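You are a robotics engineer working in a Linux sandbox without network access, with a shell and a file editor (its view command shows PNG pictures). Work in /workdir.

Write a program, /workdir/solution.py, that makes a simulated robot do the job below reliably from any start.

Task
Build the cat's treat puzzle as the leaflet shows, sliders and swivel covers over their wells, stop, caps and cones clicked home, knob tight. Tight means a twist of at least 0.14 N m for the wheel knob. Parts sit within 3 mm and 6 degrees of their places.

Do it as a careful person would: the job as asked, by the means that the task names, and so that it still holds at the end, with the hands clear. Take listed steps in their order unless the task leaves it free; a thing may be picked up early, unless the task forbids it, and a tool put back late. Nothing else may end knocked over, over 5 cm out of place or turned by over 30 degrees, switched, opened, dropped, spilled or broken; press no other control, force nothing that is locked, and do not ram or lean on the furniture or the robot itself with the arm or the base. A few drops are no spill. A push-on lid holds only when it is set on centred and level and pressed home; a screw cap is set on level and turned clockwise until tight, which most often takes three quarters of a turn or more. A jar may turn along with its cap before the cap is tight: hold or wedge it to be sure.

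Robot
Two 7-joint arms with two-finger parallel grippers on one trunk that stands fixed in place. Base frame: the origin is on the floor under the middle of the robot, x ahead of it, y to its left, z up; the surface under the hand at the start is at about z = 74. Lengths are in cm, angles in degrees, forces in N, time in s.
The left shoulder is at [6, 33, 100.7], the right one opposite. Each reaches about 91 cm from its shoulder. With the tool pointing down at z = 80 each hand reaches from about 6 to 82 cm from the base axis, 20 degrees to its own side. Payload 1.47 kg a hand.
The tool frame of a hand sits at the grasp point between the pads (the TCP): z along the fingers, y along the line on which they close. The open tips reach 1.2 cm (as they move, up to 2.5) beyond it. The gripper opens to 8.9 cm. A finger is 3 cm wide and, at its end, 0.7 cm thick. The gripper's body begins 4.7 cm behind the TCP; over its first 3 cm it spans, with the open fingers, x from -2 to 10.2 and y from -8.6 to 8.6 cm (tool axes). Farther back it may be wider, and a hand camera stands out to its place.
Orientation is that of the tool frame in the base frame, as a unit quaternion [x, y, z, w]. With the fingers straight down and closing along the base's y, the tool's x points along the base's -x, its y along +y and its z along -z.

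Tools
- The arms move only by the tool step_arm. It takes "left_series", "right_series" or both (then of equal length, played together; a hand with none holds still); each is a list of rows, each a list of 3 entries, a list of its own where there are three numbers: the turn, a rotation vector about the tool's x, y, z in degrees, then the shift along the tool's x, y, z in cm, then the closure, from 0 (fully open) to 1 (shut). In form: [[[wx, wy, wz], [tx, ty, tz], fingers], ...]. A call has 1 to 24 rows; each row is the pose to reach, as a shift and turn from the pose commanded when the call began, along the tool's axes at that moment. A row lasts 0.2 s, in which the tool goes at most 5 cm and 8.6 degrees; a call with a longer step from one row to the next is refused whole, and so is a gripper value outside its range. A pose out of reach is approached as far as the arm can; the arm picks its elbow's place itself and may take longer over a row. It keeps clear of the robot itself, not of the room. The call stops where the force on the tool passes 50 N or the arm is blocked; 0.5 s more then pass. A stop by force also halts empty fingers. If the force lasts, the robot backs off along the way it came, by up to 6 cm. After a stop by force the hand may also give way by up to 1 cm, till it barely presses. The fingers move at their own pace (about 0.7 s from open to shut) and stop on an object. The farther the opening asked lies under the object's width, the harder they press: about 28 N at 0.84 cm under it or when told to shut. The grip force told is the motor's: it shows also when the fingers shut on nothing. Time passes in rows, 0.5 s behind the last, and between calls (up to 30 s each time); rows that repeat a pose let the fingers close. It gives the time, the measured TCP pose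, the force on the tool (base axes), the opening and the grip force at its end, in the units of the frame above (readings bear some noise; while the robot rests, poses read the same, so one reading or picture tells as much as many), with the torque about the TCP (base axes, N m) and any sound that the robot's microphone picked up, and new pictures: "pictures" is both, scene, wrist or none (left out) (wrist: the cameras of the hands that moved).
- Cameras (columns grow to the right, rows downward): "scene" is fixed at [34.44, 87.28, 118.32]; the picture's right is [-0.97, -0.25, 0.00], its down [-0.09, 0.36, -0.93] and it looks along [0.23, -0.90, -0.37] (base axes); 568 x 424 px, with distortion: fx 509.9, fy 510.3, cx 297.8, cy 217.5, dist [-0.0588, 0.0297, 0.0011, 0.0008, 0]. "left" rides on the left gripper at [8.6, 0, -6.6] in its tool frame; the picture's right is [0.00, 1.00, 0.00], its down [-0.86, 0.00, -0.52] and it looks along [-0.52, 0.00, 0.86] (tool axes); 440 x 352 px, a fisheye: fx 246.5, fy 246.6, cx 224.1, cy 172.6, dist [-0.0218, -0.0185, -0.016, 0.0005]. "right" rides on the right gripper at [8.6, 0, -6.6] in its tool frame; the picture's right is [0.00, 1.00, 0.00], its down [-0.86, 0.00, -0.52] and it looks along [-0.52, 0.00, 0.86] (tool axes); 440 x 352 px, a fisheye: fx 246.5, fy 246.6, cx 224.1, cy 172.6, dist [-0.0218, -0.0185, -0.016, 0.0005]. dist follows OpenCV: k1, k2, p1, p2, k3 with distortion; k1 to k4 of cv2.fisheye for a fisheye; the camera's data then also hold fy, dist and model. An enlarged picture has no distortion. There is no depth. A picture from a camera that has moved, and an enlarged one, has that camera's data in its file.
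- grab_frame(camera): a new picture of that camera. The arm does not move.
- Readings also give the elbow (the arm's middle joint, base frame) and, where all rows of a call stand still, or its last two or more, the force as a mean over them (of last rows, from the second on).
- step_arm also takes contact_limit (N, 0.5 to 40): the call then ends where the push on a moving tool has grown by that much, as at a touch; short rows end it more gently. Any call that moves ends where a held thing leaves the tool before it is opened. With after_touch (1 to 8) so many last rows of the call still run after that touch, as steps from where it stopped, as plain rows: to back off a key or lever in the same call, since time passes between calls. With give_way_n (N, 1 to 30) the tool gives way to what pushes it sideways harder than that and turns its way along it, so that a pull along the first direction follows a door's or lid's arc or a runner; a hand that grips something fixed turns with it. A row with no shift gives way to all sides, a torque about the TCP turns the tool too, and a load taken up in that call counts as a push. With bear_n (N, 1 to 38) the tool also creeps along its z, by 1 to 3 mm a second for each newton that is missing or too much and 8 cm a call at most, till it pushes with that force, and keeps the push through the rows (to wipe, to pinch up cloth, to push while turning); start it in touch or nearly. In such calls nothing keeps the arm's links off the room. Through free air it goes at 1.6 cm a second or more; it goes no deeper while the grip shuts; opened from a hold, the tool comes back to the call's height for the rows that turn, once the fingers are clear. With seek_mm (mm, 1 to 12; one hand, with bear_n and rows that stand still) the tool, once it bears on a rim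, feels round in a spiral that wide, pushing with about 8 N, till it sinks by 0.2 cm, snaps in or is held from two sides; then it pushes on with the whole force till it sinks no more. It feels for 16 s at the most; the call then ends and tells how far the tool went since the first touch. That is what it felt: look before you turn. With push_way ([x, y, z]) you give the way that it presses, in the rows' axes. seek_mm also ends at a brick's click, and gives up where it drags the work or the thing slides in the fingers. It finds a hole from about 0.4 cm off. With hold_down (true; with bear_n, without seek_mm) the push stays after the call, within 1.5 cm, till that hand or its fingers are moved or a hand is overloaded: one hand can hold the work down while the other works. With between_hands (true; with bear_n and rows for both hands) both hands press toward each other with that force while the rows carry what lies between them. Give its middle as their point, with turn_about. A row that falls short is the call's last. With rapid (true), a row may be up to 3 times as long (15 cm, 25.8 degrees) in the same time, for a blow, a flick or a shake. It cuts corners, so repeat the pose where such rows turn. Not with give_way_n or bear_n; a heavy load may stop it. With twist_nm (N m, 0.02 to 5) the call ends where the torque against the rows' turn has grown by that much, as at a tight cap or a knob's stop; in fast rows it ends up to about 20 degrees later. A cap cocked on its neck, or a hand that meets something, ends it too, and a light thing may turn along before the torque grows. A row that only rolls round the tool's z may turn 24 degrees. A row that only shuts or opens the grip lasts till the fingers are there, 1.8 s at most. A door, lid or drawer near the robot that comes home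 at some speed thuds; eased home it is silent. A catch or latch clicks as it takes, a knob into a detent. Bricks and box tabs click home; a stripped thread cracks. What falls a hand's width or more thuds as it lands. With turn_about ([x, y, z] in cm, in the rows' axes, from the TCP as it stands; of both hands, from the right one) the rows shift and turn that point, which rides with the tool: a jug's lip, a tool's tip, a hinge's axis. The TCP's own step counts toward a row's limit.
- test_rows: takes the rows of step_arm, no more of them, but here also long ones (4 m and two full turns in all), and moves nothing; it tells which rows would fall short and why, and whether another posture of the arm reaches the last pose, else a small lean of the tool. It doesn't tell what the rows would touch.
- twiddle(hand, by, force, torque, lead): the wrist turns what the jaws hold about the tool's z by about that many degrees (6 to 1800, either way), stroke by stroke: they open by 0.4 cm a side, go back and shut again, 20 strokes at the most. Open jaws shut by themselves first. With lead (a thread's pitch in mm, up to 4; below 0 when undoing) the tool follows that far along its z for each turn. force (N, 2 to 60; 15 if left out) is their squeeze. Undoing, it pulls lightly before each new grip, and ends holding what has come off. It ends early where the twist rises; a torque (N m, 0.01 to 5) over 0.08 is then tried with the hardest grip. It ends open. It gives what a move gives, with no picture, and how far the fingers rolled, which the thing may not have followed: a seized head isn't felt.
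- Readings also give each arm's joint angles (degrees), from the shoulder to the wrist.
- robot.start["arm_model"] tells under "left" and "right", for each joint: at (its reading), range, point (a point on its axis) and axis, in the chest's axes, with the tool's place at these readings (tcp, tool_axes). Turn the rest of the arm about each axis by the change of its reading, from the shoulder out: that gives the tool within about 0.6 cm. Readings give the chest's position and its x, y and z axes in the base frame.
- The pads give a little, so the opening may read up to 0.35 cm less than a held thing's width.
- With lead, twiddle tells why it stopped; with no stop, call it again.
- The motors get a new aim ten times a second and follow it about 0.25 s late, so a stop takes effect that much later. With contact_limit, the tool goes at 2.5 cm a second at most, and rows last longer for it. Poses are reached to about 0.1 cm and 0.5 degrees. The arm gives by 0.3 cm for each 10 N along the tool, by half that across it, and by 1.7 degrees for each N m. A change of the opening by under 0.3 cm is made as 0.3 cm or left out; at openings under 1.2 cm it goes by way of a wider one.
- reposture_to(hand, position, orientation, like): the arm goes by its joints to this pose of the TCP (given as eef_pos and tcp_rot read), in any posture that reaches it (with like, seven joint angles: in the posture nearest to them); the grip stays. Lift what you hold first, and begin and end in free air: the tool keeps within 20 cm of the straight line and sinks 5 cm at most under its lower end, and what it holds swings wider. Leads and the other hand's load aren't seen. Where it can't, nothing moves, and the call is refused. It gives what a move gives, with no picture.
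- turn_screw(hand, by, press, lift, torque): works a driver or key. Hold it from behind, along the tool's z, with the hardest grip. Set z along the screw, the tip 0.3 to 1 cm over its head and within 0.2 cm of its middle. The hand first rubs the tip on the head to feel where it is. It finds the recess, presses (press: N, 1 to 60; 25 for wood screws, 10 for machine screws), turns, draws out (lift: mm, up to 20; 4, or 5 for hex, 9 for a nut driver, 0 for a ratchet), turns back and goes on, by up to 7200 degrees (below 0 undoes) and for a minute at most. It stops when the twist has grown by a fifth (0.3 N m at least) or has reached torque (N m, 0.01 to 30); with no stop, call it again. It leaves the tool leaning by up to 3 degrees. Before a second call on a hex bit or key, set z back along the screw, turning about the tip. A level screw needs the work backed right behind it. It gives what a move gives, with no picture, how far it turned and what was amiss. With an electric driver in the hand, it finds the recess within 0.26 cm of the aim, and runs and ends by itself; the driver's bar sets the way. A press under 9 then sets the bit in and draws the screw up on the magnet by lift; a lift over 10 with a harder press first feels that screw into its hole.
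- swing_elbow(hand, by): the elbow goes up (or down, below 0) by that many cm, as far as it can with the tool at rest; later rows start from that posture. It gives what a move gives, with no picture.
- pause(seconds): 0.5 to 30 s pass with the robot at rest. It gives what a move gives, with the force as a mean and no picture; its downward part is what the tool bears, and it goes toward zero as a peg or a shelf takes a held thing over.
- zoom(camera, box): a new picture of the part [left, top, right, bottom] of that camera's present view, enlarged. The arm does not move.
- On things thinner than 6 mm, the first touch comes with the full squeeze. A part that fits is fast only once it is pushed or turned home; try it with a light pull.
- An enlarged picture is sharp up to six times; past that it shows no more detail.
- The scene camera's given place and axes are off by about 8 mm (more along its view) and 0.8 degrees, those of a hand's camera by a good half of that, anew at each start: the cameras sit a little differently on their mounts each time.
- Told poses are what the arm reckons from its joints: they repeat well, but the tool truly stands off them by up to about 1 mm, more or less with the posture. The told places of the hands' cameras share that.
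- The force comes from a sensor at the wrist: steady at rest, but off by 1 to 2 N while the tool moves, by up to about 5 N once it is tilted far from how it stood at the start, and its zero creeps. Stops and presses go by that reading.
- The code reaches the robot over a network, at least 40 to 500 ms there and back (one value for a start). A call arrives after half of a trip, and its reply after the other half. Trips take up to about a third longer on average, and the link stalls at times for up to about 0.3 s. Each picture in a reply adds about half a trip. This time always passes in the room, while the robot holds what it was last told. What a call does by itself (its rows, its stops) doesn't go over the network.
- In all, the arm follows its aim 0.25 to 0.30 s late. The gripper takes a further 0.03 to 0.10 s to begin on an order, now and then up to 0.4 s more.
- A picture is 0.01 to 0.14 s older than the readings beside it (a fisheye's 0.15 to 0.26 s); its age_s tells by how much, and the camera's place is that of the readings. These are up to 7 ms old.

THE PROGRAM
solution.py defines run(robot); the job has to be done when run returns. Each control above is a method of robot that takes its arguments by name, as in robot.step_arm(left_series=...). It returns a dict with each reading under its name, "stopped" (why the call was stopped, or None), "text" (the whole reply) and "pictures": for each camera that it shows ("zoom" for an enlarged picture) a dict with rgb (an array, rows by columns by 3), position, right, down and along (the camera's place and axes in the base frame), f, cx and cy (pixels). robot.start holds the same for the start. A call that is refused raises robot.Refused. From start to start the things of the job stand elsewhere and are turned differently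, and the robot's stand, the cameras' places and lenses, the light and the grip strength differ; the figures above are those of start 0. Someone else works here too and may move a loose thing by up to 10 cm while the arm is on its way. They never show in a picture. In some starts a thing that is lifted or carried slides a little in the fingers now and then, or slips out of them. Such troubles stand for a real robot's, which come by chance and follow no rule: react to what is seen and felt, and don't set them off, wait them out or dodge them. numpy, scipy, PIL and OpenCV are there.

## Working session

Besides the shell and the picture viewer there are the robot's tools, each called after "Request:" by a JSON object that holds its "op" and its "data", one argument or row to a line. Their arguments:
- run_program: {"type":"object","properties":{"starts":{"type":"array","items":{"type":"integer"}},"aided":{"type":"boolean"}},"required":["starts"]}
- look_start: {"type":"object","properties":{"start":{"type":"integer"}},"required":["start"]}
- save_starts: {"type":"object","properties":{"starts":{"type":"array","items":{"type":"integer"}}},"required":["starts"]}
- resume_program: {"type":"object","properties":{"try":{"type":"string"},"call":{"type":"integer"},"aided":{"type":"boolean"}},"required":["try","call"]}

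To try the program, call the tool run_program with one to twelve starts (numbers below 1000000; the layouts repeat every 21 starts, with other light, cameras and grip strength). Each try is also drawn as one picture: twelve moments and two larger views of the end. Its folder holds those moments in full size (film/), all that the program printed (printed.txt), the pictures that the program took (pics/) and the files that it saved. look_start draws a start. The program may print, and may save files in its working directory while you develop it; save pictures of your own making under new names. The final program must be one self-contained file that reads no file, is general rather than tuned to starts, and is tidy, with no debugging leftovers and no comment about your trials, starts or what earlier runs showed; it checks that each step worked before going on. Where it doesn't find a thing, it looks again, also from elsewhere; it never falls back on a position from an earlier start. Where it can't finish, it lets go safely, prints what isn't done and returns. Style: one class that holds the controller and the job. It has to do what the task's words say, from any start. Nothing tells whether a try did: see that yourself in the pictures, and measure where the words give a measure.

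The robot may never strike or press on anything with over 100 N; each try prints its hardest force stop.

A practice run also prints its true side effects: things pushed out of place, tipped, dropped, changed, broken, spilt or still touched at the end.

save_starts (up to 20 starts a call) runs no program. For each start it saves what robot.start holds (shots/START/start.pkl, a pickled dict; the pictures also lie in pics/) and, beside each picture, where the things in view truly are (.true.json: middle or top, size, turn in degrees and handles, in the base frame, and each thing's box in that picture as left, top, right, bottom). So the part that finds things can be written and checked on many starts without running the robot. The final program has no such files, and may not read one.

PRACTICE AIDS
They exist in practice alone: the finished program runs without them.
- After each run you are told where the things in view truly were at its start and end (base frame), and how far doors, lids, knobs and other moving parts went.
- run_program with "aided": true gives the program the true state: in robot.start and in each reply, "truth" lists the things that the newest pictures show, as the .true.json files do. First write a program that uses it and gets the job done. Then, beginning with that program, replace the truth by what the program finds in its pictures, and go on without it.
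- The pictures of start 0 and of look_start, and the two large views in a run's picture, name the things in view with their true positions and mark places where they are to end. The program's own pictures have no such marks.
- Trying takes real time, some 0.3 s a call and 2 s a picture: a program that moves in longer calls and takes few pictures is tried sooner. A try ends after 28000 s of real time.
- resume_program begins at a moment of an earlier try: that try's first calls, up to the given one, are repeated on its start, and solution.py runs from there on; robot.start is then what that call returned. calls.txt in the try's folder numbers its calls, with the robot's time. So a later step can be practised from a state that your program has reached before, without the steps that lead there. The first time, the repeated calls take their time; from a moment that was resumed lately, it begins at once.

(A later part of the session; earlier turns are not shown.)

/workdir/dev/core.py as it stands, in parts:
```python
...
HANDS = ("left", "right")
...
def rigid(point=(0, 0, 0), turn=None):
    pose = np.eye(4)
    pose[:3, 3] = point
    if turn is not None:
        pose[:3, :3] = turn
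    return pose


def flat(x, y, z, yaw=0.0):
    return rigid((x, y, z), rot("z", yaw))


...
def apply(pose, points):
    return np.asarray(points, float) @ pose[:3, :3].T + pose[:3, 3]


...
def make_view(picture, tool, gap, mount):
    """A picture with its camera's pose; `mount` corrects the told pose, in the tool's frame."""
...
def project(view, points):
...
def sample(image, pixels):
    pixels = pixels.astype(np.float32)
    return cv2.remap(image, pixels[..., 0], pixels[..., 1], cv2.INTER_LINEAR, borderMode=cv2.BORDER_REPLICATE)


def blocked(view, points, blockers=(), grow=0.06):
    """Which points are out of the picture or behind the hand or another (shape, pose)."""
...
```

```bash
cd /workdir && ls && wc -l dev/*.py && cat dev/core.py
```

```text
dev
pics
runs
shots
solution.py
start0
v
   33 dev/ba2.py
   12 dev/ba3.py
   12 dev/ba4.py
   12 dev/ba5.py
   18 dev/ba6.py
   38 dev/ba7.py
   56 dev/ba8.py
   70 dev/ba_board.py
   52 dev/base.py
  387 dev/core.py
  103 dev/eng0.py
   52 dev/job0.py
   15 dev/mont.py
   17 dev/ortho.py
  877 total
"""Builds the cat's treat puzzle with two arms and their hand cameras.

Lengths are in cm, angles in degrees, poses are 4 x 4 matrices in the base frame.
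"""
from functools import lru_cache
from itertools import product
from types import SimpleNamespace as Record

import cv2
import numpy as np
from numpy.linalg import inv, norm
from scipy import fft
from scipy.optimize import least_squares
from scipy.spatial import ConvexHull
from scipy.spatial.transform import Rotation

HANDS = ("left", "right")
SIDE = {"left": 1, "right": -1}
TABLE_Z = 74.0
FULL_GAP = 8.88
UP = np.array([0.0, 0.0, 1.0])


# ---------------------------------------------------------------- poses

def rot(axis, degrees):
    return Rotation.from_euler(axis, degrees, degrees=True).as_matrix()


def rigid(point=(0, 0, 0), turn=None):
    pose = np.eye(4)
    pose[:3, 3] = point
    if turn is not None:
        pose[:3, :3] = turn
    return pose


def flat(x, y, z, yaw=0.0):
    return rigid((x, y, z), rot("z", yaw))


def raised(pose, height):
    return rigid(UP * height) @ pose


def apply(pose, points):
    return np.asarray(points, float) @ pose[:3, :3].T + pose[:3, 3]


def nudged(pose, step, axes=np.eye(3)):
    """The pose shifted (cm) and turned (radians) about its own origin, along the given axes."""
    turn = Rotation.from_rotvec(axes @ step[3:]).as_matrix()
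    return rigid(pose[:3, 3] + axes @ step[:3], turn @ pose[:3, :3])


def wrap(degrees, period=360.0):
    return (degrees + period / 2) % period - period / 2


def azimuth(vector):
    return np.degrees(np.arctan2(vector[1], vector[0]))


def angle_between(a, b):
    return np.degrees(Rotation.from_matrix(a[:3, :3].T @ b[:3, :3]).magnitude())


def hand_turn(heading, pitch):
    """Tool axes with the camera on the side of `heading` and the fingers pitched toward that side."""
    return rot("z", heading) @ np.diag([1.0, -1.0, -1.0]) @ rot("y", pitch)


def heading_of(tool):
    return azimuth(tool[:3, 1]) + 90


# ---------------------------------------------------------------- shapes

def circle(x, y, z, radius, count=32):
    angles = (np.arange(count) + 0.5) * 2 * np.pi / count
    return np.stack([x + radius * np.cos(angles), y + radius * np.sin(angles), np.full(count, z)], -1)


def lathe(x, y, profile, count=32):
    return np.vstack([circle(x, y, z, radius, count) for radius, z in profile])


def rounded(radius, foot, top, fillet):
    """Profile of a cylinder with a rounded top edge."""
    arc = np.radians([0, 30, 60, 90])
    return [(radius, foot)] + list(zip(radius - fillet * (1 - np.cos(arc)), top - fillet * (1 - np.sin(arc))))


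def box(xs, ys, zs):
    return np.array(list(product(xs, ys, zs)), float)


def rounded_box(half_x, half_y, foot, top, corner, fillet):
    return np.vstack([lathe(sx * (half_x - corner), sy * (half_y - corner), rounded(corner, foot, top, fillet), 16)
                      for sx, sy in product((-1, 1), repeat=2)])


def make_shape(solids, rims=(), step=0.2):
    """A union of convex solids and rims of holes (loop, normal), with sample points along all edges."""
    planes, edges = [], []
    for index, points in enumerate(solids):
        hull = ConvexHull(points)
        normals = hull.equations[:, :3]
        planes.append(np.unique(np.round(hull.equations, 6), axis=0))
        for face, (corners, neighbours) in enumerate(zip(hull.simplices, hull.neighbors)):
            for j, other in enumerate(neighbours):
                if other > face and normals[face] @ normals[other] < 1 - 1e-7:
                    edges.append((points[corners[j - 1]], points[corners[j - 2]], normals[face], normals[other], index))
    for loop, normal in rims:
        edges += [(a, b, normal, normal, -1) for a, b in zip(loop, np.roll(loop, 1, 0))]
    start, end, left, right, owner = (np.array(column) for column in zip(*edges))
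    length = norm(end - start, axis=1)
    count = np.maximum(1, np.round(length / step)).astype(int)
    edge = np.repeat(np.arange(len(edges)), count)
    along = np.concatenate([(np.arange(n) + 0.5) / n for n in count])[:, None]
    corners = np.vstack(solids)
    centre = (corners.min(0) + corners.max(0)) / 2
    return Record(
        solids=solids, planes=planes, corners=corners, centre=centre, radius=norm(corners - centre, axis=1).max(),
        balls=[(s.mean(0), norm(s - s.mean(0), axis=1).max()) for s in solids],
        points=start[edge] + (end - start)[edge] * along, tangents=((end - start) / length[:, None])[edge],
        left=left[edge], right=right[edge], owner=owner[edge], weight=(length / count / step)[edge].clip(0, 1),
        sharp=((left * right).sum(1) < 0.75)[edge] | (owner[edge] < 0))


def hidden(shape, eye, points, owner=None, grow=-0.02):
    """Which of the points the shape hides from the eye (all in the shape's frame)."""
    result = np.zeros(len(points), bool)
    rays = points - eye
    rays = rays / norm(rays, axis=1, keepdims=True)
    for index, (planes, (middle, radius)) in enumerate(zip(shape.planes, shape.balls)):
        offset = middle - eye
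        near = offset @ offset - (rays @ offset) ** 2 < (radius + 2 * abs(grow)) ** 2
        near &= ~result if owner is None else ~result & (owner != index)
        if not near.any():
            continue
        at_eye = planes[:, :3] @ eye + planes[:, 3] - grow
        at_point = points[near] @ planes[:, :3].T + planes[:, 3] - grow
        crossing = at_eye / np.where(at_eye == at_point, 1e-9, at_eye - at_point)
        enters = np.where((at_eye > 0) & (at_point <= 0), crossing, 0).max(1)
        leaves = np.where((at_eye <= 0) & (at_point > 0), crossing, 1).min(1)
        result[near] = (enters < leaves) & ~((at_eye > 0) & (at_point > 0)).any(1)
    return result


# ---------------------------------------------------------------- the kit, as the leaflet shows it

BOARD_HEIGHT = 2.2
BOARD_HALF = (15.0, 10.5)
TRACK_Y = -7.53
TRACK_HEIGHT = 0.94
BAY_X = 8.76
SLIDER_WELLS = [(-11.8 + 5.2 * i, TRACK_Y) for i in range(4)]
COVER_WELLS = [(-12.2 + 4.8 * i, 4.4) for i in range(3)]
PINS = [(x, 8.4) for x, _ in COVER_WELLS]
RINGS = [(-11.8, -1.32), (-5.6, -1.32)]
PEGS = [(0.6 + 4.2 * i, -1.82) for i in range(4)]
POST = (7.8, 5.36)


def board_shape():
    solids = [box((-15, 15), (-10.5, 10.5), (-1.95, 0))]
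    solids += [lathe(x, y, [(1.71, 0), (1.71, 0.49), (1.56, 0.64)]) for x, y in RINGS]
    solids += [lathe(x, y, [(0.4, 0), (0.4, 1.9), (0.3, 2.0)], 16) for x, y in PINS]
    solids += [lathe(x, y, [(0.455, 0), (0.455, 0.9), (0.355, 1.0)], 16) for x, y in PEGS]
    solids += [lathe(*POST, [(0.48, 0), (0.48, 2.7)], 16), lathe(*POST, [(0.375, 2.7), (0.375, 3.76)], 16)]
    for side in (-1, 1):
        lip, inner, outer = (TRACK_Y + side * half for half in (1.77, 2.27, 2.78))
        solids += [box((-14.6, 11.6), (inner, outer), (0, TRACK_HEIGHT)),
                   box((-14.13, 6.4), (lip, inner), (0.7, TRACK_HEIGHT))]
    solids += [box(xs, (TRACK_Y - 2.27, TRACK_Y + 2.27), (0, TRACK_HEIGHT)) for xs in ((-14.6, -14.13), (11.12, 11.6))]
    rims = [(circle(x, y, 0, 1.295), UP) for x, y in SLIDER_WELLS + COVER_WELLS]
    rims += [(circle(x, y, 0.64, 1.295), UP) for x, y in RINGS]
    return make_shape(solids, rims, step=0.3)


BOARD = board_shape()
SHAPES = {
    "slider": make_shape([rounded_box(2.0, 2.2, 0, 0.57, 0.3, 0.07), lathe(0, 0, rounded(0.8, 0.57, 2.58, 0.23))]),
    "stop": make_shape([rounded_box(2.15, 2.2, 0, 0.98, 0.1, 0.07), rounded_box(1.3, 0.7, 0.98, 2.58, 0.16, 0.14)]),
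    "cover": make_shape(
        [np.vstack([lathe(0, 0.2, rounded(1.9, 0, 0.67, 0.05)), lathe(0, 4.2, rounded(0.97, 0, 0.67, 0.05))]),
         lathe(0, 4.2, rounded(1.2, 0, 0.7, 0.05)), lathe(0, 0, rounded(0.7, 0.67, 2.39, 0.24))],
        [(circle(0, 4.2, 0.7, 0.445), UP)]),
    "cap": make_shape([lathe(0, 0, rounded(1.0, 0, 1.6, 0.17))]),
    "hat": make_shape([lathe(0, 0, rounded(2.1, 0, 2.8, 0.17))]),
    "cone": make_shape([lathe(0, 0, [(1.1, 0), (1.1, 1.8), (0.555, 3.77), (0.47, 3.92), (0.34, 3.98)])]),
    "wheel": make_shape([lathe(0, 0, [(4.1, 0), (4.1, 1.2)], 48), lathe(0, 0, [(1.3, 1.2), (1.3, 2.55)])],
                        [(circle(0, 0, 1.2, 3.8, 48), UP), (circle(0, 0, 2.55, 0.555), UP)]),
    "knob": make_shape([lathe(0, 0, rounded(1.5, 0, 1.8, 0.18))]),
}


# ---------------------------------------------------------------- the hand

CAMERA = np.array([8.6, 0.0, -6.6])


def tip_depth(gap):
    """How far the finger tips reach beyond the TCP; they swing on links."""
    return np.sqrt(5.5 ** 2 - (gap / 2 - 0.9) ** 2) - 3.0


@lru_cache(maxsize=None)
def hand_shape(gap):
    """Fingers, links and palm as the hand's camera sees them; the first six solids are the finger ends."""
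    tip, half = tip_depth(gap), max(gap / 2, 0.005)
    ends, rest = [], [box((-3.8, 3.8), (-5.5, 5.5), (-9, -5.6))]
    for side in (-1, 1):
        pad, blade, rib = (side * (half + depth) for depth in (0.22, 0.73, 1.37))
        ends += [box((-1.46, 1.46), (side * half, pad), (tip - 3.4, tip - 0.06)),
                 box((-1.5, 1.5), (pad, blade), (tip - 3.4, tip)),
                 box((-0.9, 0.9), (blade, rib), (tip - 3.4, tip - 1.17))]
        rest.append(np.vstack([box((-1.5, 1.5), (side * half, side * (half + 1.9)), (tip - 3.2,)),
                               box((-1.7, 1.7), (side * half, side * (half + 3.6)), (tip - 5.6,)),
                               box((-1.9, 1.9), (side * 1.0, side * 5.5), (-7.0,))]))
    return make_shape(ends + rest, step=0.15)


# ---------------------------------------------------------------- pictures

def make_view(picture, tool, gap, mount):
    """A picture with its camera's pose; `mount` corrects the told pose, in the tool's frame."""
    axes = np.stack([picture["right"], picture["down"], picture["along"]], 1)
    rgb = cv2.GaussianBlur(picture["rgb"].astype(np.float32) / 255, (0, 0), 0.7)
    view = Record(
        rgb=rgb, lab=cv2.cvtColor(rgb, cv2.COLOR_RGB2Lab), size=np.array(rgb.shape[1::-1]),
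        focal=np.array([picture["f"], picture.get("fy", picture["f"])]), middle=np.array([picture["cx"], picture["cy"]]),
        fisheye=picture.get("dist"), told=rigid(picture["position"], Rotation.from_matrix(axes).as_matrix()),
        tool=tool, hand=hand_shape(round(gap, 1)))
    view.grain = max(0.25, float(np.median(norm(np.diff(view.lab, axis=1), axis=2))))
    return remounted(view, mount)


def remounted(view, mount):
    return Record(**{**vars(view), "camera": view.tool @ mount @ inv(view.tool) @ view.told})


def project(view, points):
    local = apply(inv(view.camera), points)
    if view.fisheye is None:
        return view.middle + view.focal * local[..., :2] / np.maximum(local[..., 2:], 1e-3)
    across = np.maximum(norm(local[..., :2], axis=-1), 1e-9)
    angle = np.minimum(np.arctan2(across, local[..., 2]), 1.3)
    bent = angle * (1 + sum(k * angle ** (2 * i + 2) for i, k in enumerate(view.fisheye[:4])))
    return view.middle + view.focal * local[..., :2] * (bent / across)[..., None]


def in_picture(view, pixels, border=4):
    inside = ((pixels > border) & (pixels < view.size - 1 - border)).all(-1)
    if view.fisheye is not None:
        inside &= norm((pixels - view.middle) / view.focal, axis=-1) < 0.92
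    return inside


def sample(image, pixels):
    pixels = pixels.astype(np.float32)
    return cv2.remap(image, pixels[..., 0], pixels[..., 1], cv2.INTER_LINEAR, borderMode=cv2.BORDER_REPLICATE)


def blocked(view, points, blockers=(), grow=0.06):
    """Which points are out of the picture or behind the hand or another (shape, pose)."""
    result = ~in_picture(view, project(view, points))
    for shape, pose in [(view.hand, view.tool), *blockers]:
        back, open_ = inv(pose), np.flatnonzero(~result)
        result[open_] = hidden(shape, apply(back, view.camera[:3, 3]), apply(back, points[open_]), grow=grow)
    return result


def visible_edges(view, shape, pose, blockers=()):
    """Indices of the shape's edge samples that the view shows as an outline or a crease."""
    eye = apply(inv(pose), view.camera[:3, 3])
    left, right = (((eye - shape.points) * normals).sum(1) > 0 for normals in (shape.left, shape.right))
    index = np.flatnonzero((left ^ right) | (left & right & shape.sharp))
    index = index[in_picture(view, project(view, apply(pose, shape.points[index])))]
    index = index[~hidden(shape, eye, shape.points[index], shape.owner[index])]
    if shape is view.hand:
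        return index[(shape.owner[index] < 6) & (shape.points[index, 2] > shape.corners[:, 2].max() - 2.2)]
    return index[~blocked(view, apply(pose, shape.points[index]), blockers, grow=0.02)]


def edge_pixels(view, shape, pose, index):
    """The samples' places in space and in the picture, and the edges' normals there."""
    points = apply(pose, shape.points[index])
    pixels = project(view, points)
    along = project(view, points + 0.01 * shape.tangents[index] @ pose[:3, :3].T) - pixels
    along /= norm(along, axis=1, keepdims=True) + 1e-12
    return points, pixels, along[:, ::-1] * [1, -1]


def pixels_per_cm(view, points):
    return view.focal[0] / np.median(norm(np.atleast_2d(points) - view.camera[:3, 3], axis=1))


LAB_WEIGHTS = np.float32([0.8, 1, 1])


def edge_profiles(view, pixels, normals, reach, pitch):
    """Edge strength along each normal, in units of the picture's grain."""
    count = int(np.ceil(reach / pitch)) + 2
    offsets = np.arange(-count, count + 1) * pitch
    lines = pixels[:, None] + offsets[:, None] * normals[:, None]
    sideways = (normals[:, ::-1] * [1, -1])[:, None]
    colours = sum(sample(view.lab, lines + shift * sideways) for shift in (-1.5, 0, 1.5)) / 3
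    return offsets[1:-1], norm((colours[:, 2:] - colours[:, :-2]) * LAB_WEIGHTS, axis=2) / (2 * pitch * view.grain)


def nearest_edges(view, pixels, normals, reach):
    """Offset and strength of the most likely edge along each normal."""
    pitch = 0.5 if reach < 8 else 1.0
    offsets, strength = edge_profiles(view, pixels, normals, reach, pitch)
    middle = strength[:, 1:-1]
    peaks = (middle >= strength[:, :-2]) & (middle > strength[:, 2:])
    best = np.where(peaks, np.sqrt(middle) * np.exp(-(offsets[1:-1] / reach) ** 2), 0).argmax(1)
    rows = np.arange(len(best))
    before, peak, after = (strength[rows, best + k] for k in range(3))
    fine = (0.5 * (before - after) / np.minimum(before - 2 * peak + after, -1e-6)).clip(-1, 1)
    return offsets[best + 1] + pitch * fine, np.where(peaks[rows, best], peak, 0)


def fit(views, shape, pose, sigma, reaches=(0.3, 0.2, 0.12, 0.08, 0.05, 0.05), axes=np.eye(3), blockers=(), prior=None):
    """Move a shape until its edges lie on the pictures' edges.

    `sigma` tells how far it may shift (cm) and turn (degrees) along `axes` from `prior`.
    Gives the pose, the share of the edges that were found, and how many samples were in view.
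    """
    prior = pose if prior is None else prior
    stiffness = 1 / np.maximum(np.r_[sigma[:3], np.radians(sigma[3:])], 1e-6) ** 2
    found = total = 0.0
    for reach in reaches:
        moved = np.r_[axes.T @ (pose[:3, 3] - prior[:3, 3]),
                      axes.T @ Rotation.from_matrix(pose[:3, :3] @ prior[:3, :3].T).as_rotvec()]
        matrix, vector = np.diag(stiffness), -stiffness * moved
        found = total = 0.0
        for view in views:
            index = visible_edges(view, shape, pose, blockers)
            if len(index) < 5:
                continue
            points, pixels, normals = edge_pixels(view, shape, pose, index)
            scale = pixels_per_cm(view, points)
            span = max(2.0, reach * scale)
            offsets, strength = nearest_edges(view, pixels, normals, span)
            slope = np.stack([((project(view, points + 1e-3 * axis) - pixels) * normals).sum(1) / 1e-3
                              for axis in axes.T], 1)
            jacobian = np.hstack([slope, np.cross((points - pose[:3, 3]) @ axes, slope)])
            spread = max(0.6, span / 3)
            weight = shape.weight[index] * ((strength - 1.5) / 4).clip(0, 1) / (1 + (offsets / spread) ** 2) ** 2 / spread ** 2
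            matrix += jacobian.T @ (jacobian * weight[:, None])
            vector += jacobian.T @ (weight * offsets)
            found += shape.weight[index] @ ((strength > 2.5) & (np.abs(offsets) < max(0.9, 0.035 * scale)))
            total += shape.weight[index].sum()
        pose = nudged(pose, np.linalg.solve(matrix, vector), axes)
    return Record(pose=pose, share=found / max(total, 1e-6), seen=total)


def edge_field(lab, grain):
    """Each pixel's edge direction as a complex number (at twice the angle), of length 0 to 1 by its strength."""
    dx, dy = (cv2.Sobel(lab, -1, *order) * (LAB_WEIGHTS / 8) for order in ((1, 0), (0, 1)))
    field = (dx * dx - dy * dy).sum(2) + 2j * (dx * dy).sum(2)
    power = np.abs(field) + 1e-9
    return field / power * np.sqrt(power) / (np.sqrt(power) + 6 * grain)


def best_shift(view, shape, pose, reach, blockers=(), keep_height=True):
    """Slide a shape across the picture by up to `reach` cm to where its edges match best: (score, pose)."""
    index = visible_edges(view, shape, pose, blockers)
    if len(index) < 5:
        return 0.0, pose
    points, pixels, normals = edge_pixels(view, shape, pose, index)
    if not hasattr(view, "field"):
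        view.field = edge_field(view.lab, view.grain).astype(np.complex64)
    span = int(np.ceil(reach * pixels_per_cm(view, points)))
    field = np.pad(view.field, span)
    wanted = (normals[:, 0] - 1j * normals[:, 1]) ** 2 * shape.weight[index]
    scores = sum(field[v:v + 2 * span + 1, u:u + 2 * span + 1] * np.complex64(w)
                 for (u, v), w in zip(np.round(pixels).astype(int), wanted)).real
    row, column = np.unravel_index(scores.argmax(), scores.shape)
    middle = points.mean(0)
    ways = np.eye(3)[:2] if keep_height else view.camera[:3, :2].T
    slope = (project(view, middle + 0.01 * ways) - project(view, middle)).T / 0.01
    shift = np.linalg.solve(slope, [column - span, row - span]) @ ways
    return scores[row, column] / shape.weight[index].sum(), rigid(shift) @ pose
```

```bash
cd /workdir && cat dev/job0.py && tail -40 solution.py && cat dev/mont.py && ls runs runs/006_start1 runs/006_start1/pics
```

```text
class Builder:
    def __init__(self, robot):
        self.robot = robot
        self.state = dict(robot.start)
        self.closure = {hand: 0.0 for hand in HANDS}
        self.mount = {hand: np.eye(4) for hand in HANDS}
        self.shoulder = {hand: np.array(self.state["chest position"]) + robot.start["arm_model"][hand]["point"][1]
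                         for hand in HANDS}

    def tool(self, hand):
        return rigid(self.state[hand + "_eef_pos"], Rotation.from_quat(self.state[hand + "_tcp_rot"]).as_matrix())

    def call(self, name, **arguments):
        reply = getattr(self.robot, name)(**arguments)
        self.state.update(reply)
        return reply

    def bearing(self, hand, tool):
        return azimuth(tool[:3, 3] - self.shoulder[hand])

    def between(self, hand, start, end, step=4.6, turn=8.0):
        headings = [self.bearing(hand, p) + wrap(heading_of(p) - self.bearing(hand, p)) for p in (start, end)]
        leans = [Rotation.from_matrix(rot("z", -h) @ p[:3, :3]) for h, p in zip(headings, (start, end))]
        lean = (leans[0].inv() * leans[1]).as_rotvec()
        swing = headings[1] - headings[0]
        count = max(1, int(np.ceil(max(norm(end[:3, 3] - start[:3, 3]) / step, np.hypot(swing, np.degrees(norm(lean))) / turn))))
        return [rigid(start[:3, 3] + (end[:3, 3] - start[:3, 3]) * t,
                      rot("z", headings[0] + swing * t) @ (leans[0] * Rotation.from_rotvec(lean * t)).as_matrix())
                for t in np.arange(1, count + 1) / count]

    def rows(self, hand, origin, poses):
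        steps = [inv(origin) @ pose for pose in poses]
        return [[Rotation.from_matrix(s[:3, :3]).as_rotvec(degrees=True).tolist(), s[:3, 3].tolist(), self.closure[hand]] for s in steps]

    def move(self, hand, *targets, step=4.6, settle=2, **options):
        origin = self.tool(hand)
        poses = [p for a, b in zip((origin, *targets), targets) for p in self.between(hand, a, b, step)]
        poses += poses[-1:] * settle
        for first in range(0, len(poses), 24):
            chunk = poses[first:first + 24]
            reply = self.call("step_arm", **{hand + "_series": self.rows(hand, origin, chunk)}, **options)
            if reply["stopped"]:
                break
            origin = chunk[-1]
        return reply

    def home(self, hand):
        tool = rigid((36, 40 * SIDE[hand], 108), hand_turn(0, 0))
        self.call("reposture_to", hand=hand, position=tool[:3, 3].tolist(),
                  orientation=Rotation.from_matrix(tool[:3, :3]).as_quat().tolist(), like=[0, -10, 0, 125, 0, 60, 0])
                      rot("z", headings[0] + swing * t) @ (leans[0] * Rotation.from_rotvec(lean * t)).as_matrix())
                for t in np.arange(1, count + 1) / count]

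    def rows(self, hand, origin, poses):
        steps = [inv(origin) @ pose for pose in poses]
        return [[Rotation.from_matrix(s[:3, :3]).as_rotvec(degrees=True).tolist(), s[:3, 3].tolist(), self.closure[hand]] for s in steps]

    def move(self, hand, *targets, step=4.6, settle=2, **options):
        origin = self.tool(hand)
        poses = [p for a, b in zip((origin, *targets), targets) for p in self.between(hand, a, b, step)]
        poses += poses[-1:] * settle
        for first in range(0, len(poses), 24):
            chunk = poses[first:first + 24]
            reply = self.call("step_arm", **{hand + "_series": self.rows(hand, origin, chunk)}, **options)
            if reply["stopped"]:
                break
            origin = chunk[-1]
        return reply

    def home(self, hand):
        tool = rigid((36, 40 * SIDE[hand], 108), hand_turn(0, 0))
        self.call("reposture_to", hand=hand, position=tool[:3, 3].tolist(),
                  orientation=Rotation.from_matrix(tool[:3, :3]).as_quat().tolist(), like=[0, -10, 0, 125, 0, 60, 0])
import pickle
def run(robot):
    b=Builder(robot)
    def say(h,tag):
        s=b.state; print(tag,h,s['time_s'],s[h+'_eef_pos'],[round(x) for x in s[h+'_joint angles']],s[h+'_elbow'],[l for l in s['text'].split('\n') if not l.startswith(('left_','right_','chest','time')) and 'allow' not in l])
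    for h in HANDS:
        b.home(h); say(h,'home')
    out=[]
    for h in HANDS:
        b.closure[h]=1.
        for x,y in ([(46,32),(74,32),(72,2)] if h=='left' else [(46,-2),(74,-32),(46,-32)]):
            R=hand_turn(b.bearing(h,flat(x,y,0)),25)
            b.move(h,rigid(np.array([x,y,112])-R@CAMERA,R)); say(h,'s')
            r=b.call('grab_frame',camera=h)
            out.append((h,r['pictures'][h],b.tool(h),b.state[h+'_finger_gap']))
        b.move(h,rigid((36,40*SIDE[h],108),hand_turn(0,0))); say(h,'back')
    pickle.dump(out,open('survey.pkl','wb'))
import sys,cv2,numpy as np
# mont.py out cols scale [rot] files...
out,cols,sc=sys.argv[1],int(sys.argv[2]),float(sys.argv[3]); fs=sys.argv[4:]
rot=False
if fs[0]=='rot': rot=True; fs=fs[1:]
ims=[cv2.imread(f) for f in fs]
if rot: ims=[i[::-1,::-1].copy() for i in ims]
ims=[cv2.resize(i,None,fx=sc,fy=sc,interpolation=cv2.INTER_CUBIC if sc>1 else cv2.INTER_AREA) for i in ims]
H=max(i.shape[0] for i in ims);W=max(i.shape[1] for i in ims)
rows=(len(ims)+cols-1)//cols
M=np.zeros((rows*H,cols*W,3),np.uint8)
for k,(i,f) in enumerate(zip(ims,fs)):
    cv2.putText(i,f.split('/')[-1][:-4],(3,14),0,0.45,(0,0,255),1)
    M[k//cols*H:k//cols*H+i.shape[0],k%cols*W:k%cols*W+i.shape[1]]=i
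cv2.imwrite(out,M)
runs:
003_start0
004_start0
005_start0
006_start1
006_start4
006_start5

runs/006_start1:
calls.txt
film
film.png
pics
printed.txt
solution.py
survey.pkl

runs/006_start1/pics:
000_left.json
000_left.png
000_right.json
000_right.png
000_scene.json
000_scene.png
005_left.json
005_left.png
008_left.json
008_left.png
010_left.json
010_left.png
014_right.json
014_right.png
017_right.json
017_right.png
019_right.json
019_right.png
```

```bash
cd /workdir && python3 dev/mont.py v/a.png 3 1.2 runs/006_start1/pics/0{05,08,10}_left.png runs/006_start1/pics/0{14,17,19}_right.png && python3 dev/mont.py v/b.png 2 1.3 runs/006_start1/pics/000_scene.png runs/006_start4/pics/000_scene.png
```

```text
(no output)
```

View /workdir/v/a.png

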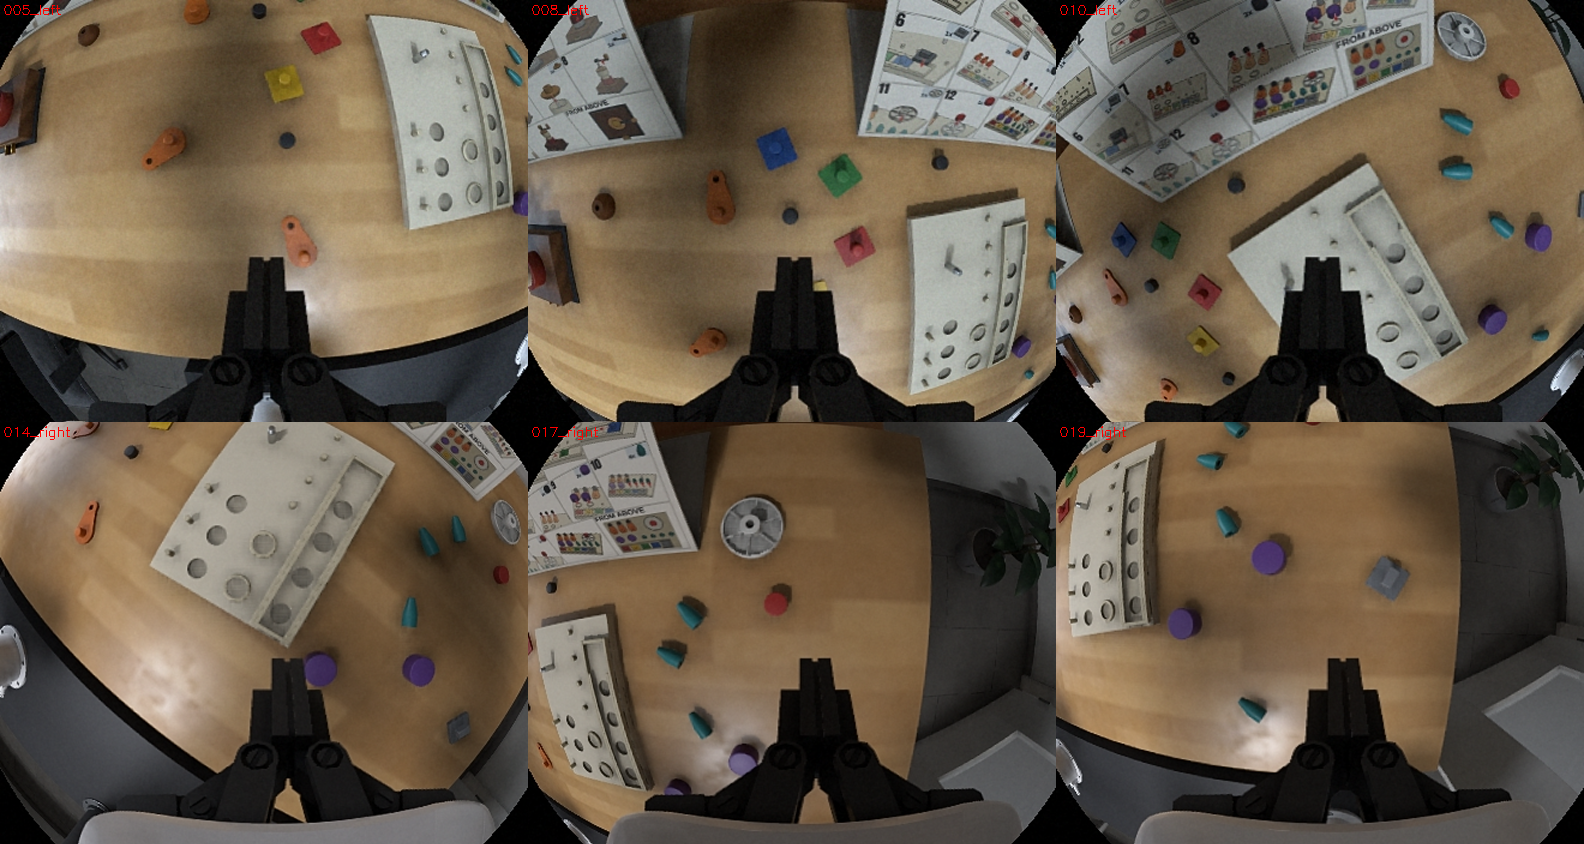

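View /workdir/v/b.png

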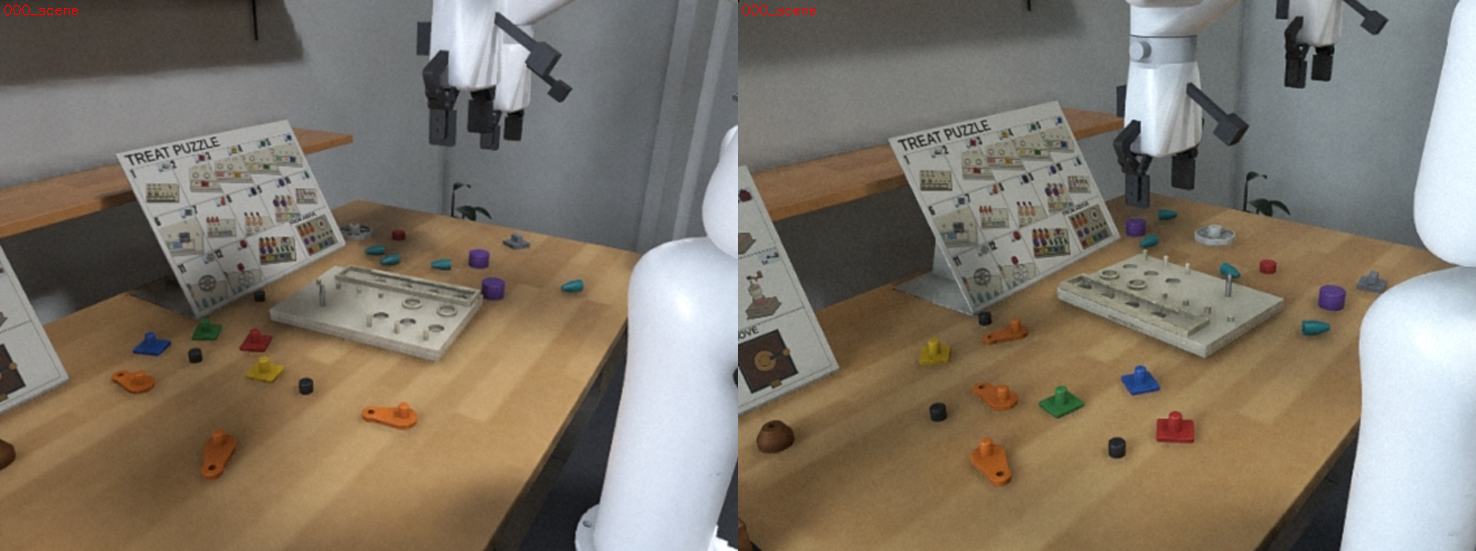

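```bash
cd /workdir && python3 - <<'E'
import json,glob,numpy as np
for s in range(21):
    T={}
    for f in glob.glob(f'shots/{s}/pics/*.true.json'):
        d=json.load(open(f))
        d=d if isinstance(d,list) else d.get('things',d)
        for t in d: T[t['name']]=t
    if s==0: print(list(T)); print(T[list(T)[1]])
    out=[]
    for n,t in T.items():
        p=np.array(t.get('middle',t.get('top')))
        r=min(np.hypot(p[0]-6,p[1]-33),np.hypot(p[0]-6,p[1]+33))
        out.append((r,n,p))
    out.sort(key=lambda x:-x[0])
    print(s,' | '.join(f'{n[:12]} {r:.0f} ({p[0]:.0f},{p[1]:.0f})' for r,n,p in out[:3]),'|| min',f'{out[-1][0]:.0f}', 'ymax',max(p[1] for _,_,p in out))
E
```

```text
['puzzle board', 'red slider', 'yellow slider', 'green slider', 'blue slider', 'swivel cover', 'treat hat', 'treat wheel', 'track stop', 'pin cap', 'paw cone']
{'name': 'red slider', 'centre': [44.6, 27.1, 75.3], 'size': [4.0, 4.4, 2.6], 'yaw': 121.0, 'tilt': 0, 'foot_top_z': [74.0, 76.6], 'box': [246, 52, 288, 96]}Traceback (most recent call last):
  File "<stdin>", line 12, in <module>
IndexError: too many indices for array: array is 0-dimensional, but 1 were indexed
```

```bash
cd /workdir && cat > dev/truth.py <<'E'
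import json,glob,numpy as np
def truth(s):
    T={}
    for f in glob.glob(f'/workdir/shots/{s%21}/pics/*.true.json'):
        d=json.load(open(f))
        d=d if isinstance(d,list) else d.get('things',d)
        for t in d: T[(t['name'],round(t['centre'][0]),round(t['centre'][1]))]=t
    return list(T.values())
E
python3 - <<'E'
import sys; sys.path.insert(0,'dev')
from truth import *
for s in range(21):
    out=[]
    for t in truth(s):
        p=np.array(t['centre'])
        r=min(np.hypot(p[0]-6,p[1]-33),np.hypot(p[0]-6,p[1]+33))
        out.append((r,t['name'],p))
    out.sort(key=lambda x:-x[0])
    print(s,' | '.join(f'{n[-7:]} {r:.0f} ({p[0]:.0f},{p[1]:.0f})' for r,n,p in out[:3]),'|| min',f'{out[-1][0]:.0f}', 'ymax',max(p[1] for _,_,p in out))
E
```

```text
0 pin cap 77 (83,29) |  slider 74 (72,0) | l cover 70 (75,19) || min 25 ymax 38.6
1 t wheel 77 (83,-25) | pin cap 73 (76,12) |  slider 72 (78,34) || min 32 ymax 45.7
2  slider 75 (81,35) | eat hat 73 (79,-34) | eat hat 71 (76,-22) || min 26 ymax 48.7
3 eat hat 82 (88,-31) |  slider 79 (84,24) |  slider 71 (72,-5) || min 38 ymax 37.0
4 aw cone 75 (80,-45) | eat hat 74 (80,-33) | pin cap 71 (75,14) || min 26 ymax 38.1
5  slider 81 (87,32) |  slider 74 (73,3) | l cover 72 (78,41) || min 38 ymax 48.5
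6 l cover 86 (92,31) | pin cap 69 (73,51) |  slider 69 (75,26) || min 31 ymax 50.6
7  slider 82 (88,26) | t wheel 79 (85,-36) | pin cap 74 (79,17) || min 42 ymax 36.3
8 eat hat 82 (81,1) | l cover 78 (84,28) | t wheel 70 (75,-25) || min 36 ymax 45.1
9 eat hat 83 (89,-27) |  slider 82 (88,27) |  slider 70 (71,5) || min 37 ymax 32.4
10 aw cone 83 (88,-26) | l cover 80 (86,33) | pin cap 75 (81,23) || min 45 ymax 50.1
11  slider 73 (79,40) | t wheel 71 (77,-43) |  slider 70 (76,26) || min 36 ymax 49.2
12 t wheel 75 (80,-46) |  slider 69 (75,33) | eat hat 66 (72,-26) || min 33 ymax 39.5
13 eat hat 83 (89,-26) |  slider 81 (86,39) | l cover 76 (81,47) || min 37 ymax 47.0
14  slider 73 (76,-11) | pin cap 71 (75,20) |  slider 69 (72,14) || min 32 ymax 40.3
15 l cover 77 (81,47) | pin cap 69 (75,37) | l cover 66 (68,56) || min 31 ymax 56.5
16  slider 75 (76,8) | l cover 74 (80,30) | eat hat 71 (75,-19) || min 30 ymax 49.3
17 l cover 79 (85,24) |  slider 69 (75,33) | eat hat 69 (75,-28) || min 42 ymax 38.7
18 t wheel 80 (86,-34) | pin cap 76 (76,5) | pin cap 70 (75,21) || min 25 ymax 33.7
19 pin cap 81 (86,24) | eat hat 76 (82,-30) | pin cap 71 (76,26) || min 41 ymax 43.2
20 pin cap 77 (83,30) | aw cone 72 (77,-23) | eat hat 71 (74,-14) || min 25 ymax 50.8
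```

```bash
cd /workdir && cat > dev/col.py <<'E'
import sys,pickle; sys.path.insert(0,'dev')
from core import *
from truth import truth
import glob
from collections import defaultdict
D=defaultdict(list)
for s in range(21):
    st=pickle.load(open(f'shots/{s}/start.pkl','rb'))
    for h in HANDS:
        tool=rigid(st[h+'_eef_pos'],Rotation.from_quat(st[h+'_tcp_rot']).as_matrix())
        v=make_view(st['pictures'][h],tool,8.88,np.eye(4))
        g=np.stack(np.meshgrid(np.arange(30,85,1.),np.arange(-50,55,1.),[74.]),-1).reshape(-1,3)
        g=g[~blocked(v,g,grow=.5)]
        c=sample(v.rgb,project(v,g)[None])[0]
        m=np.median(c,0)
        D['table'].append(np.r_[np.log(m[0]/m[1]),np.log(m[2]/m[1]),np.log(m[1])])
        for t in truth(s):
            p=np.array([t['centre']])
            if blocked(v,p,grow=1)[0] or norm(p-v.camera[:3,3])>50: continue
            if t['name']=='puzzle board': p=apply(flat(*p[0,:2],76.2,t['yaw']),[[3,4,0]])
            px=project(v,p)[0]
            # most different pixel nearby
            u,w=np.round(px).astype(int)
            patch=v.rgb[w-3:w+4,u-3:u+4].reshape(-1,3)+.02
            f=np.log(patch/(m+.02)); f=np.c_[f[:,0]-f[:,1],f[:,2]-f[:,1],f[:,1]]
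            k=np.argsort(norm(f,axis=1))[-25:]
            D[t['name']].append(np.median(f[k],0))
for k,a in D.items():
    a=np.array(a); print(f'{k:14s}',len(a),*[np.percentile(a[:,i],[5,50,95]).round(2) for i in range(3)])
E
python3 dev/col.py
```

```text
table          42 [0.21 0.26 0.31] [-0.45 -0.37 -0.32] [-0.99 -0.84 -0.67]
puzzle board   19 [-0.21 -0.19 -0.18] [0.24 0.25 0.28] [0.34 0.4  0.47]
red slider     13 [0.75 0.89 1.02] [0.16 0.25 0.29] [-1.49 -1.15 -0.79]
yellow slider  18 [-0.02  0.01  0.11] [-1.51 -1.07 -0.78] [-0.42  0.08  0.26]
green slider   11 [-0.9  -0.85 -0.78] [-0.39 -0.22 -0.14] [-0.78 -0.27 -0.02]
swivel cover   37 [0.24 0.4  0.45] [-0.58 -0.42 -0.  ] [-0.58 -0.27  0.01]
pin cap        37 [-0.24 -0.19 -0.06] [0.16 0.36 0.41] [-1.45 -0.99 -0.18]
treat hat      30 [0.05 0.12 0.18] [0.92 1.03 1.09] [-0.84 -0.68 -0.48]
treat wheel    8 [-0.24 -0.23 -0.19] [0.31 0.33 0.34] [-0.64  0.41  0.5 ]
track stop     20 [-0.27 -0.26 -0.21] [0.37 0.39 0.41] [-0.48 -0.19 -0.01]
paw cone       12 [-1.11 -1.03 -0.85] [0.36 0.39 0.42] [-0.49 -0.14  0.04]
blue slider    9 [-0.76 -0.73 -0.52] [0.78 0.92 0.98] [-0.64 -0.42 -0.31]
```

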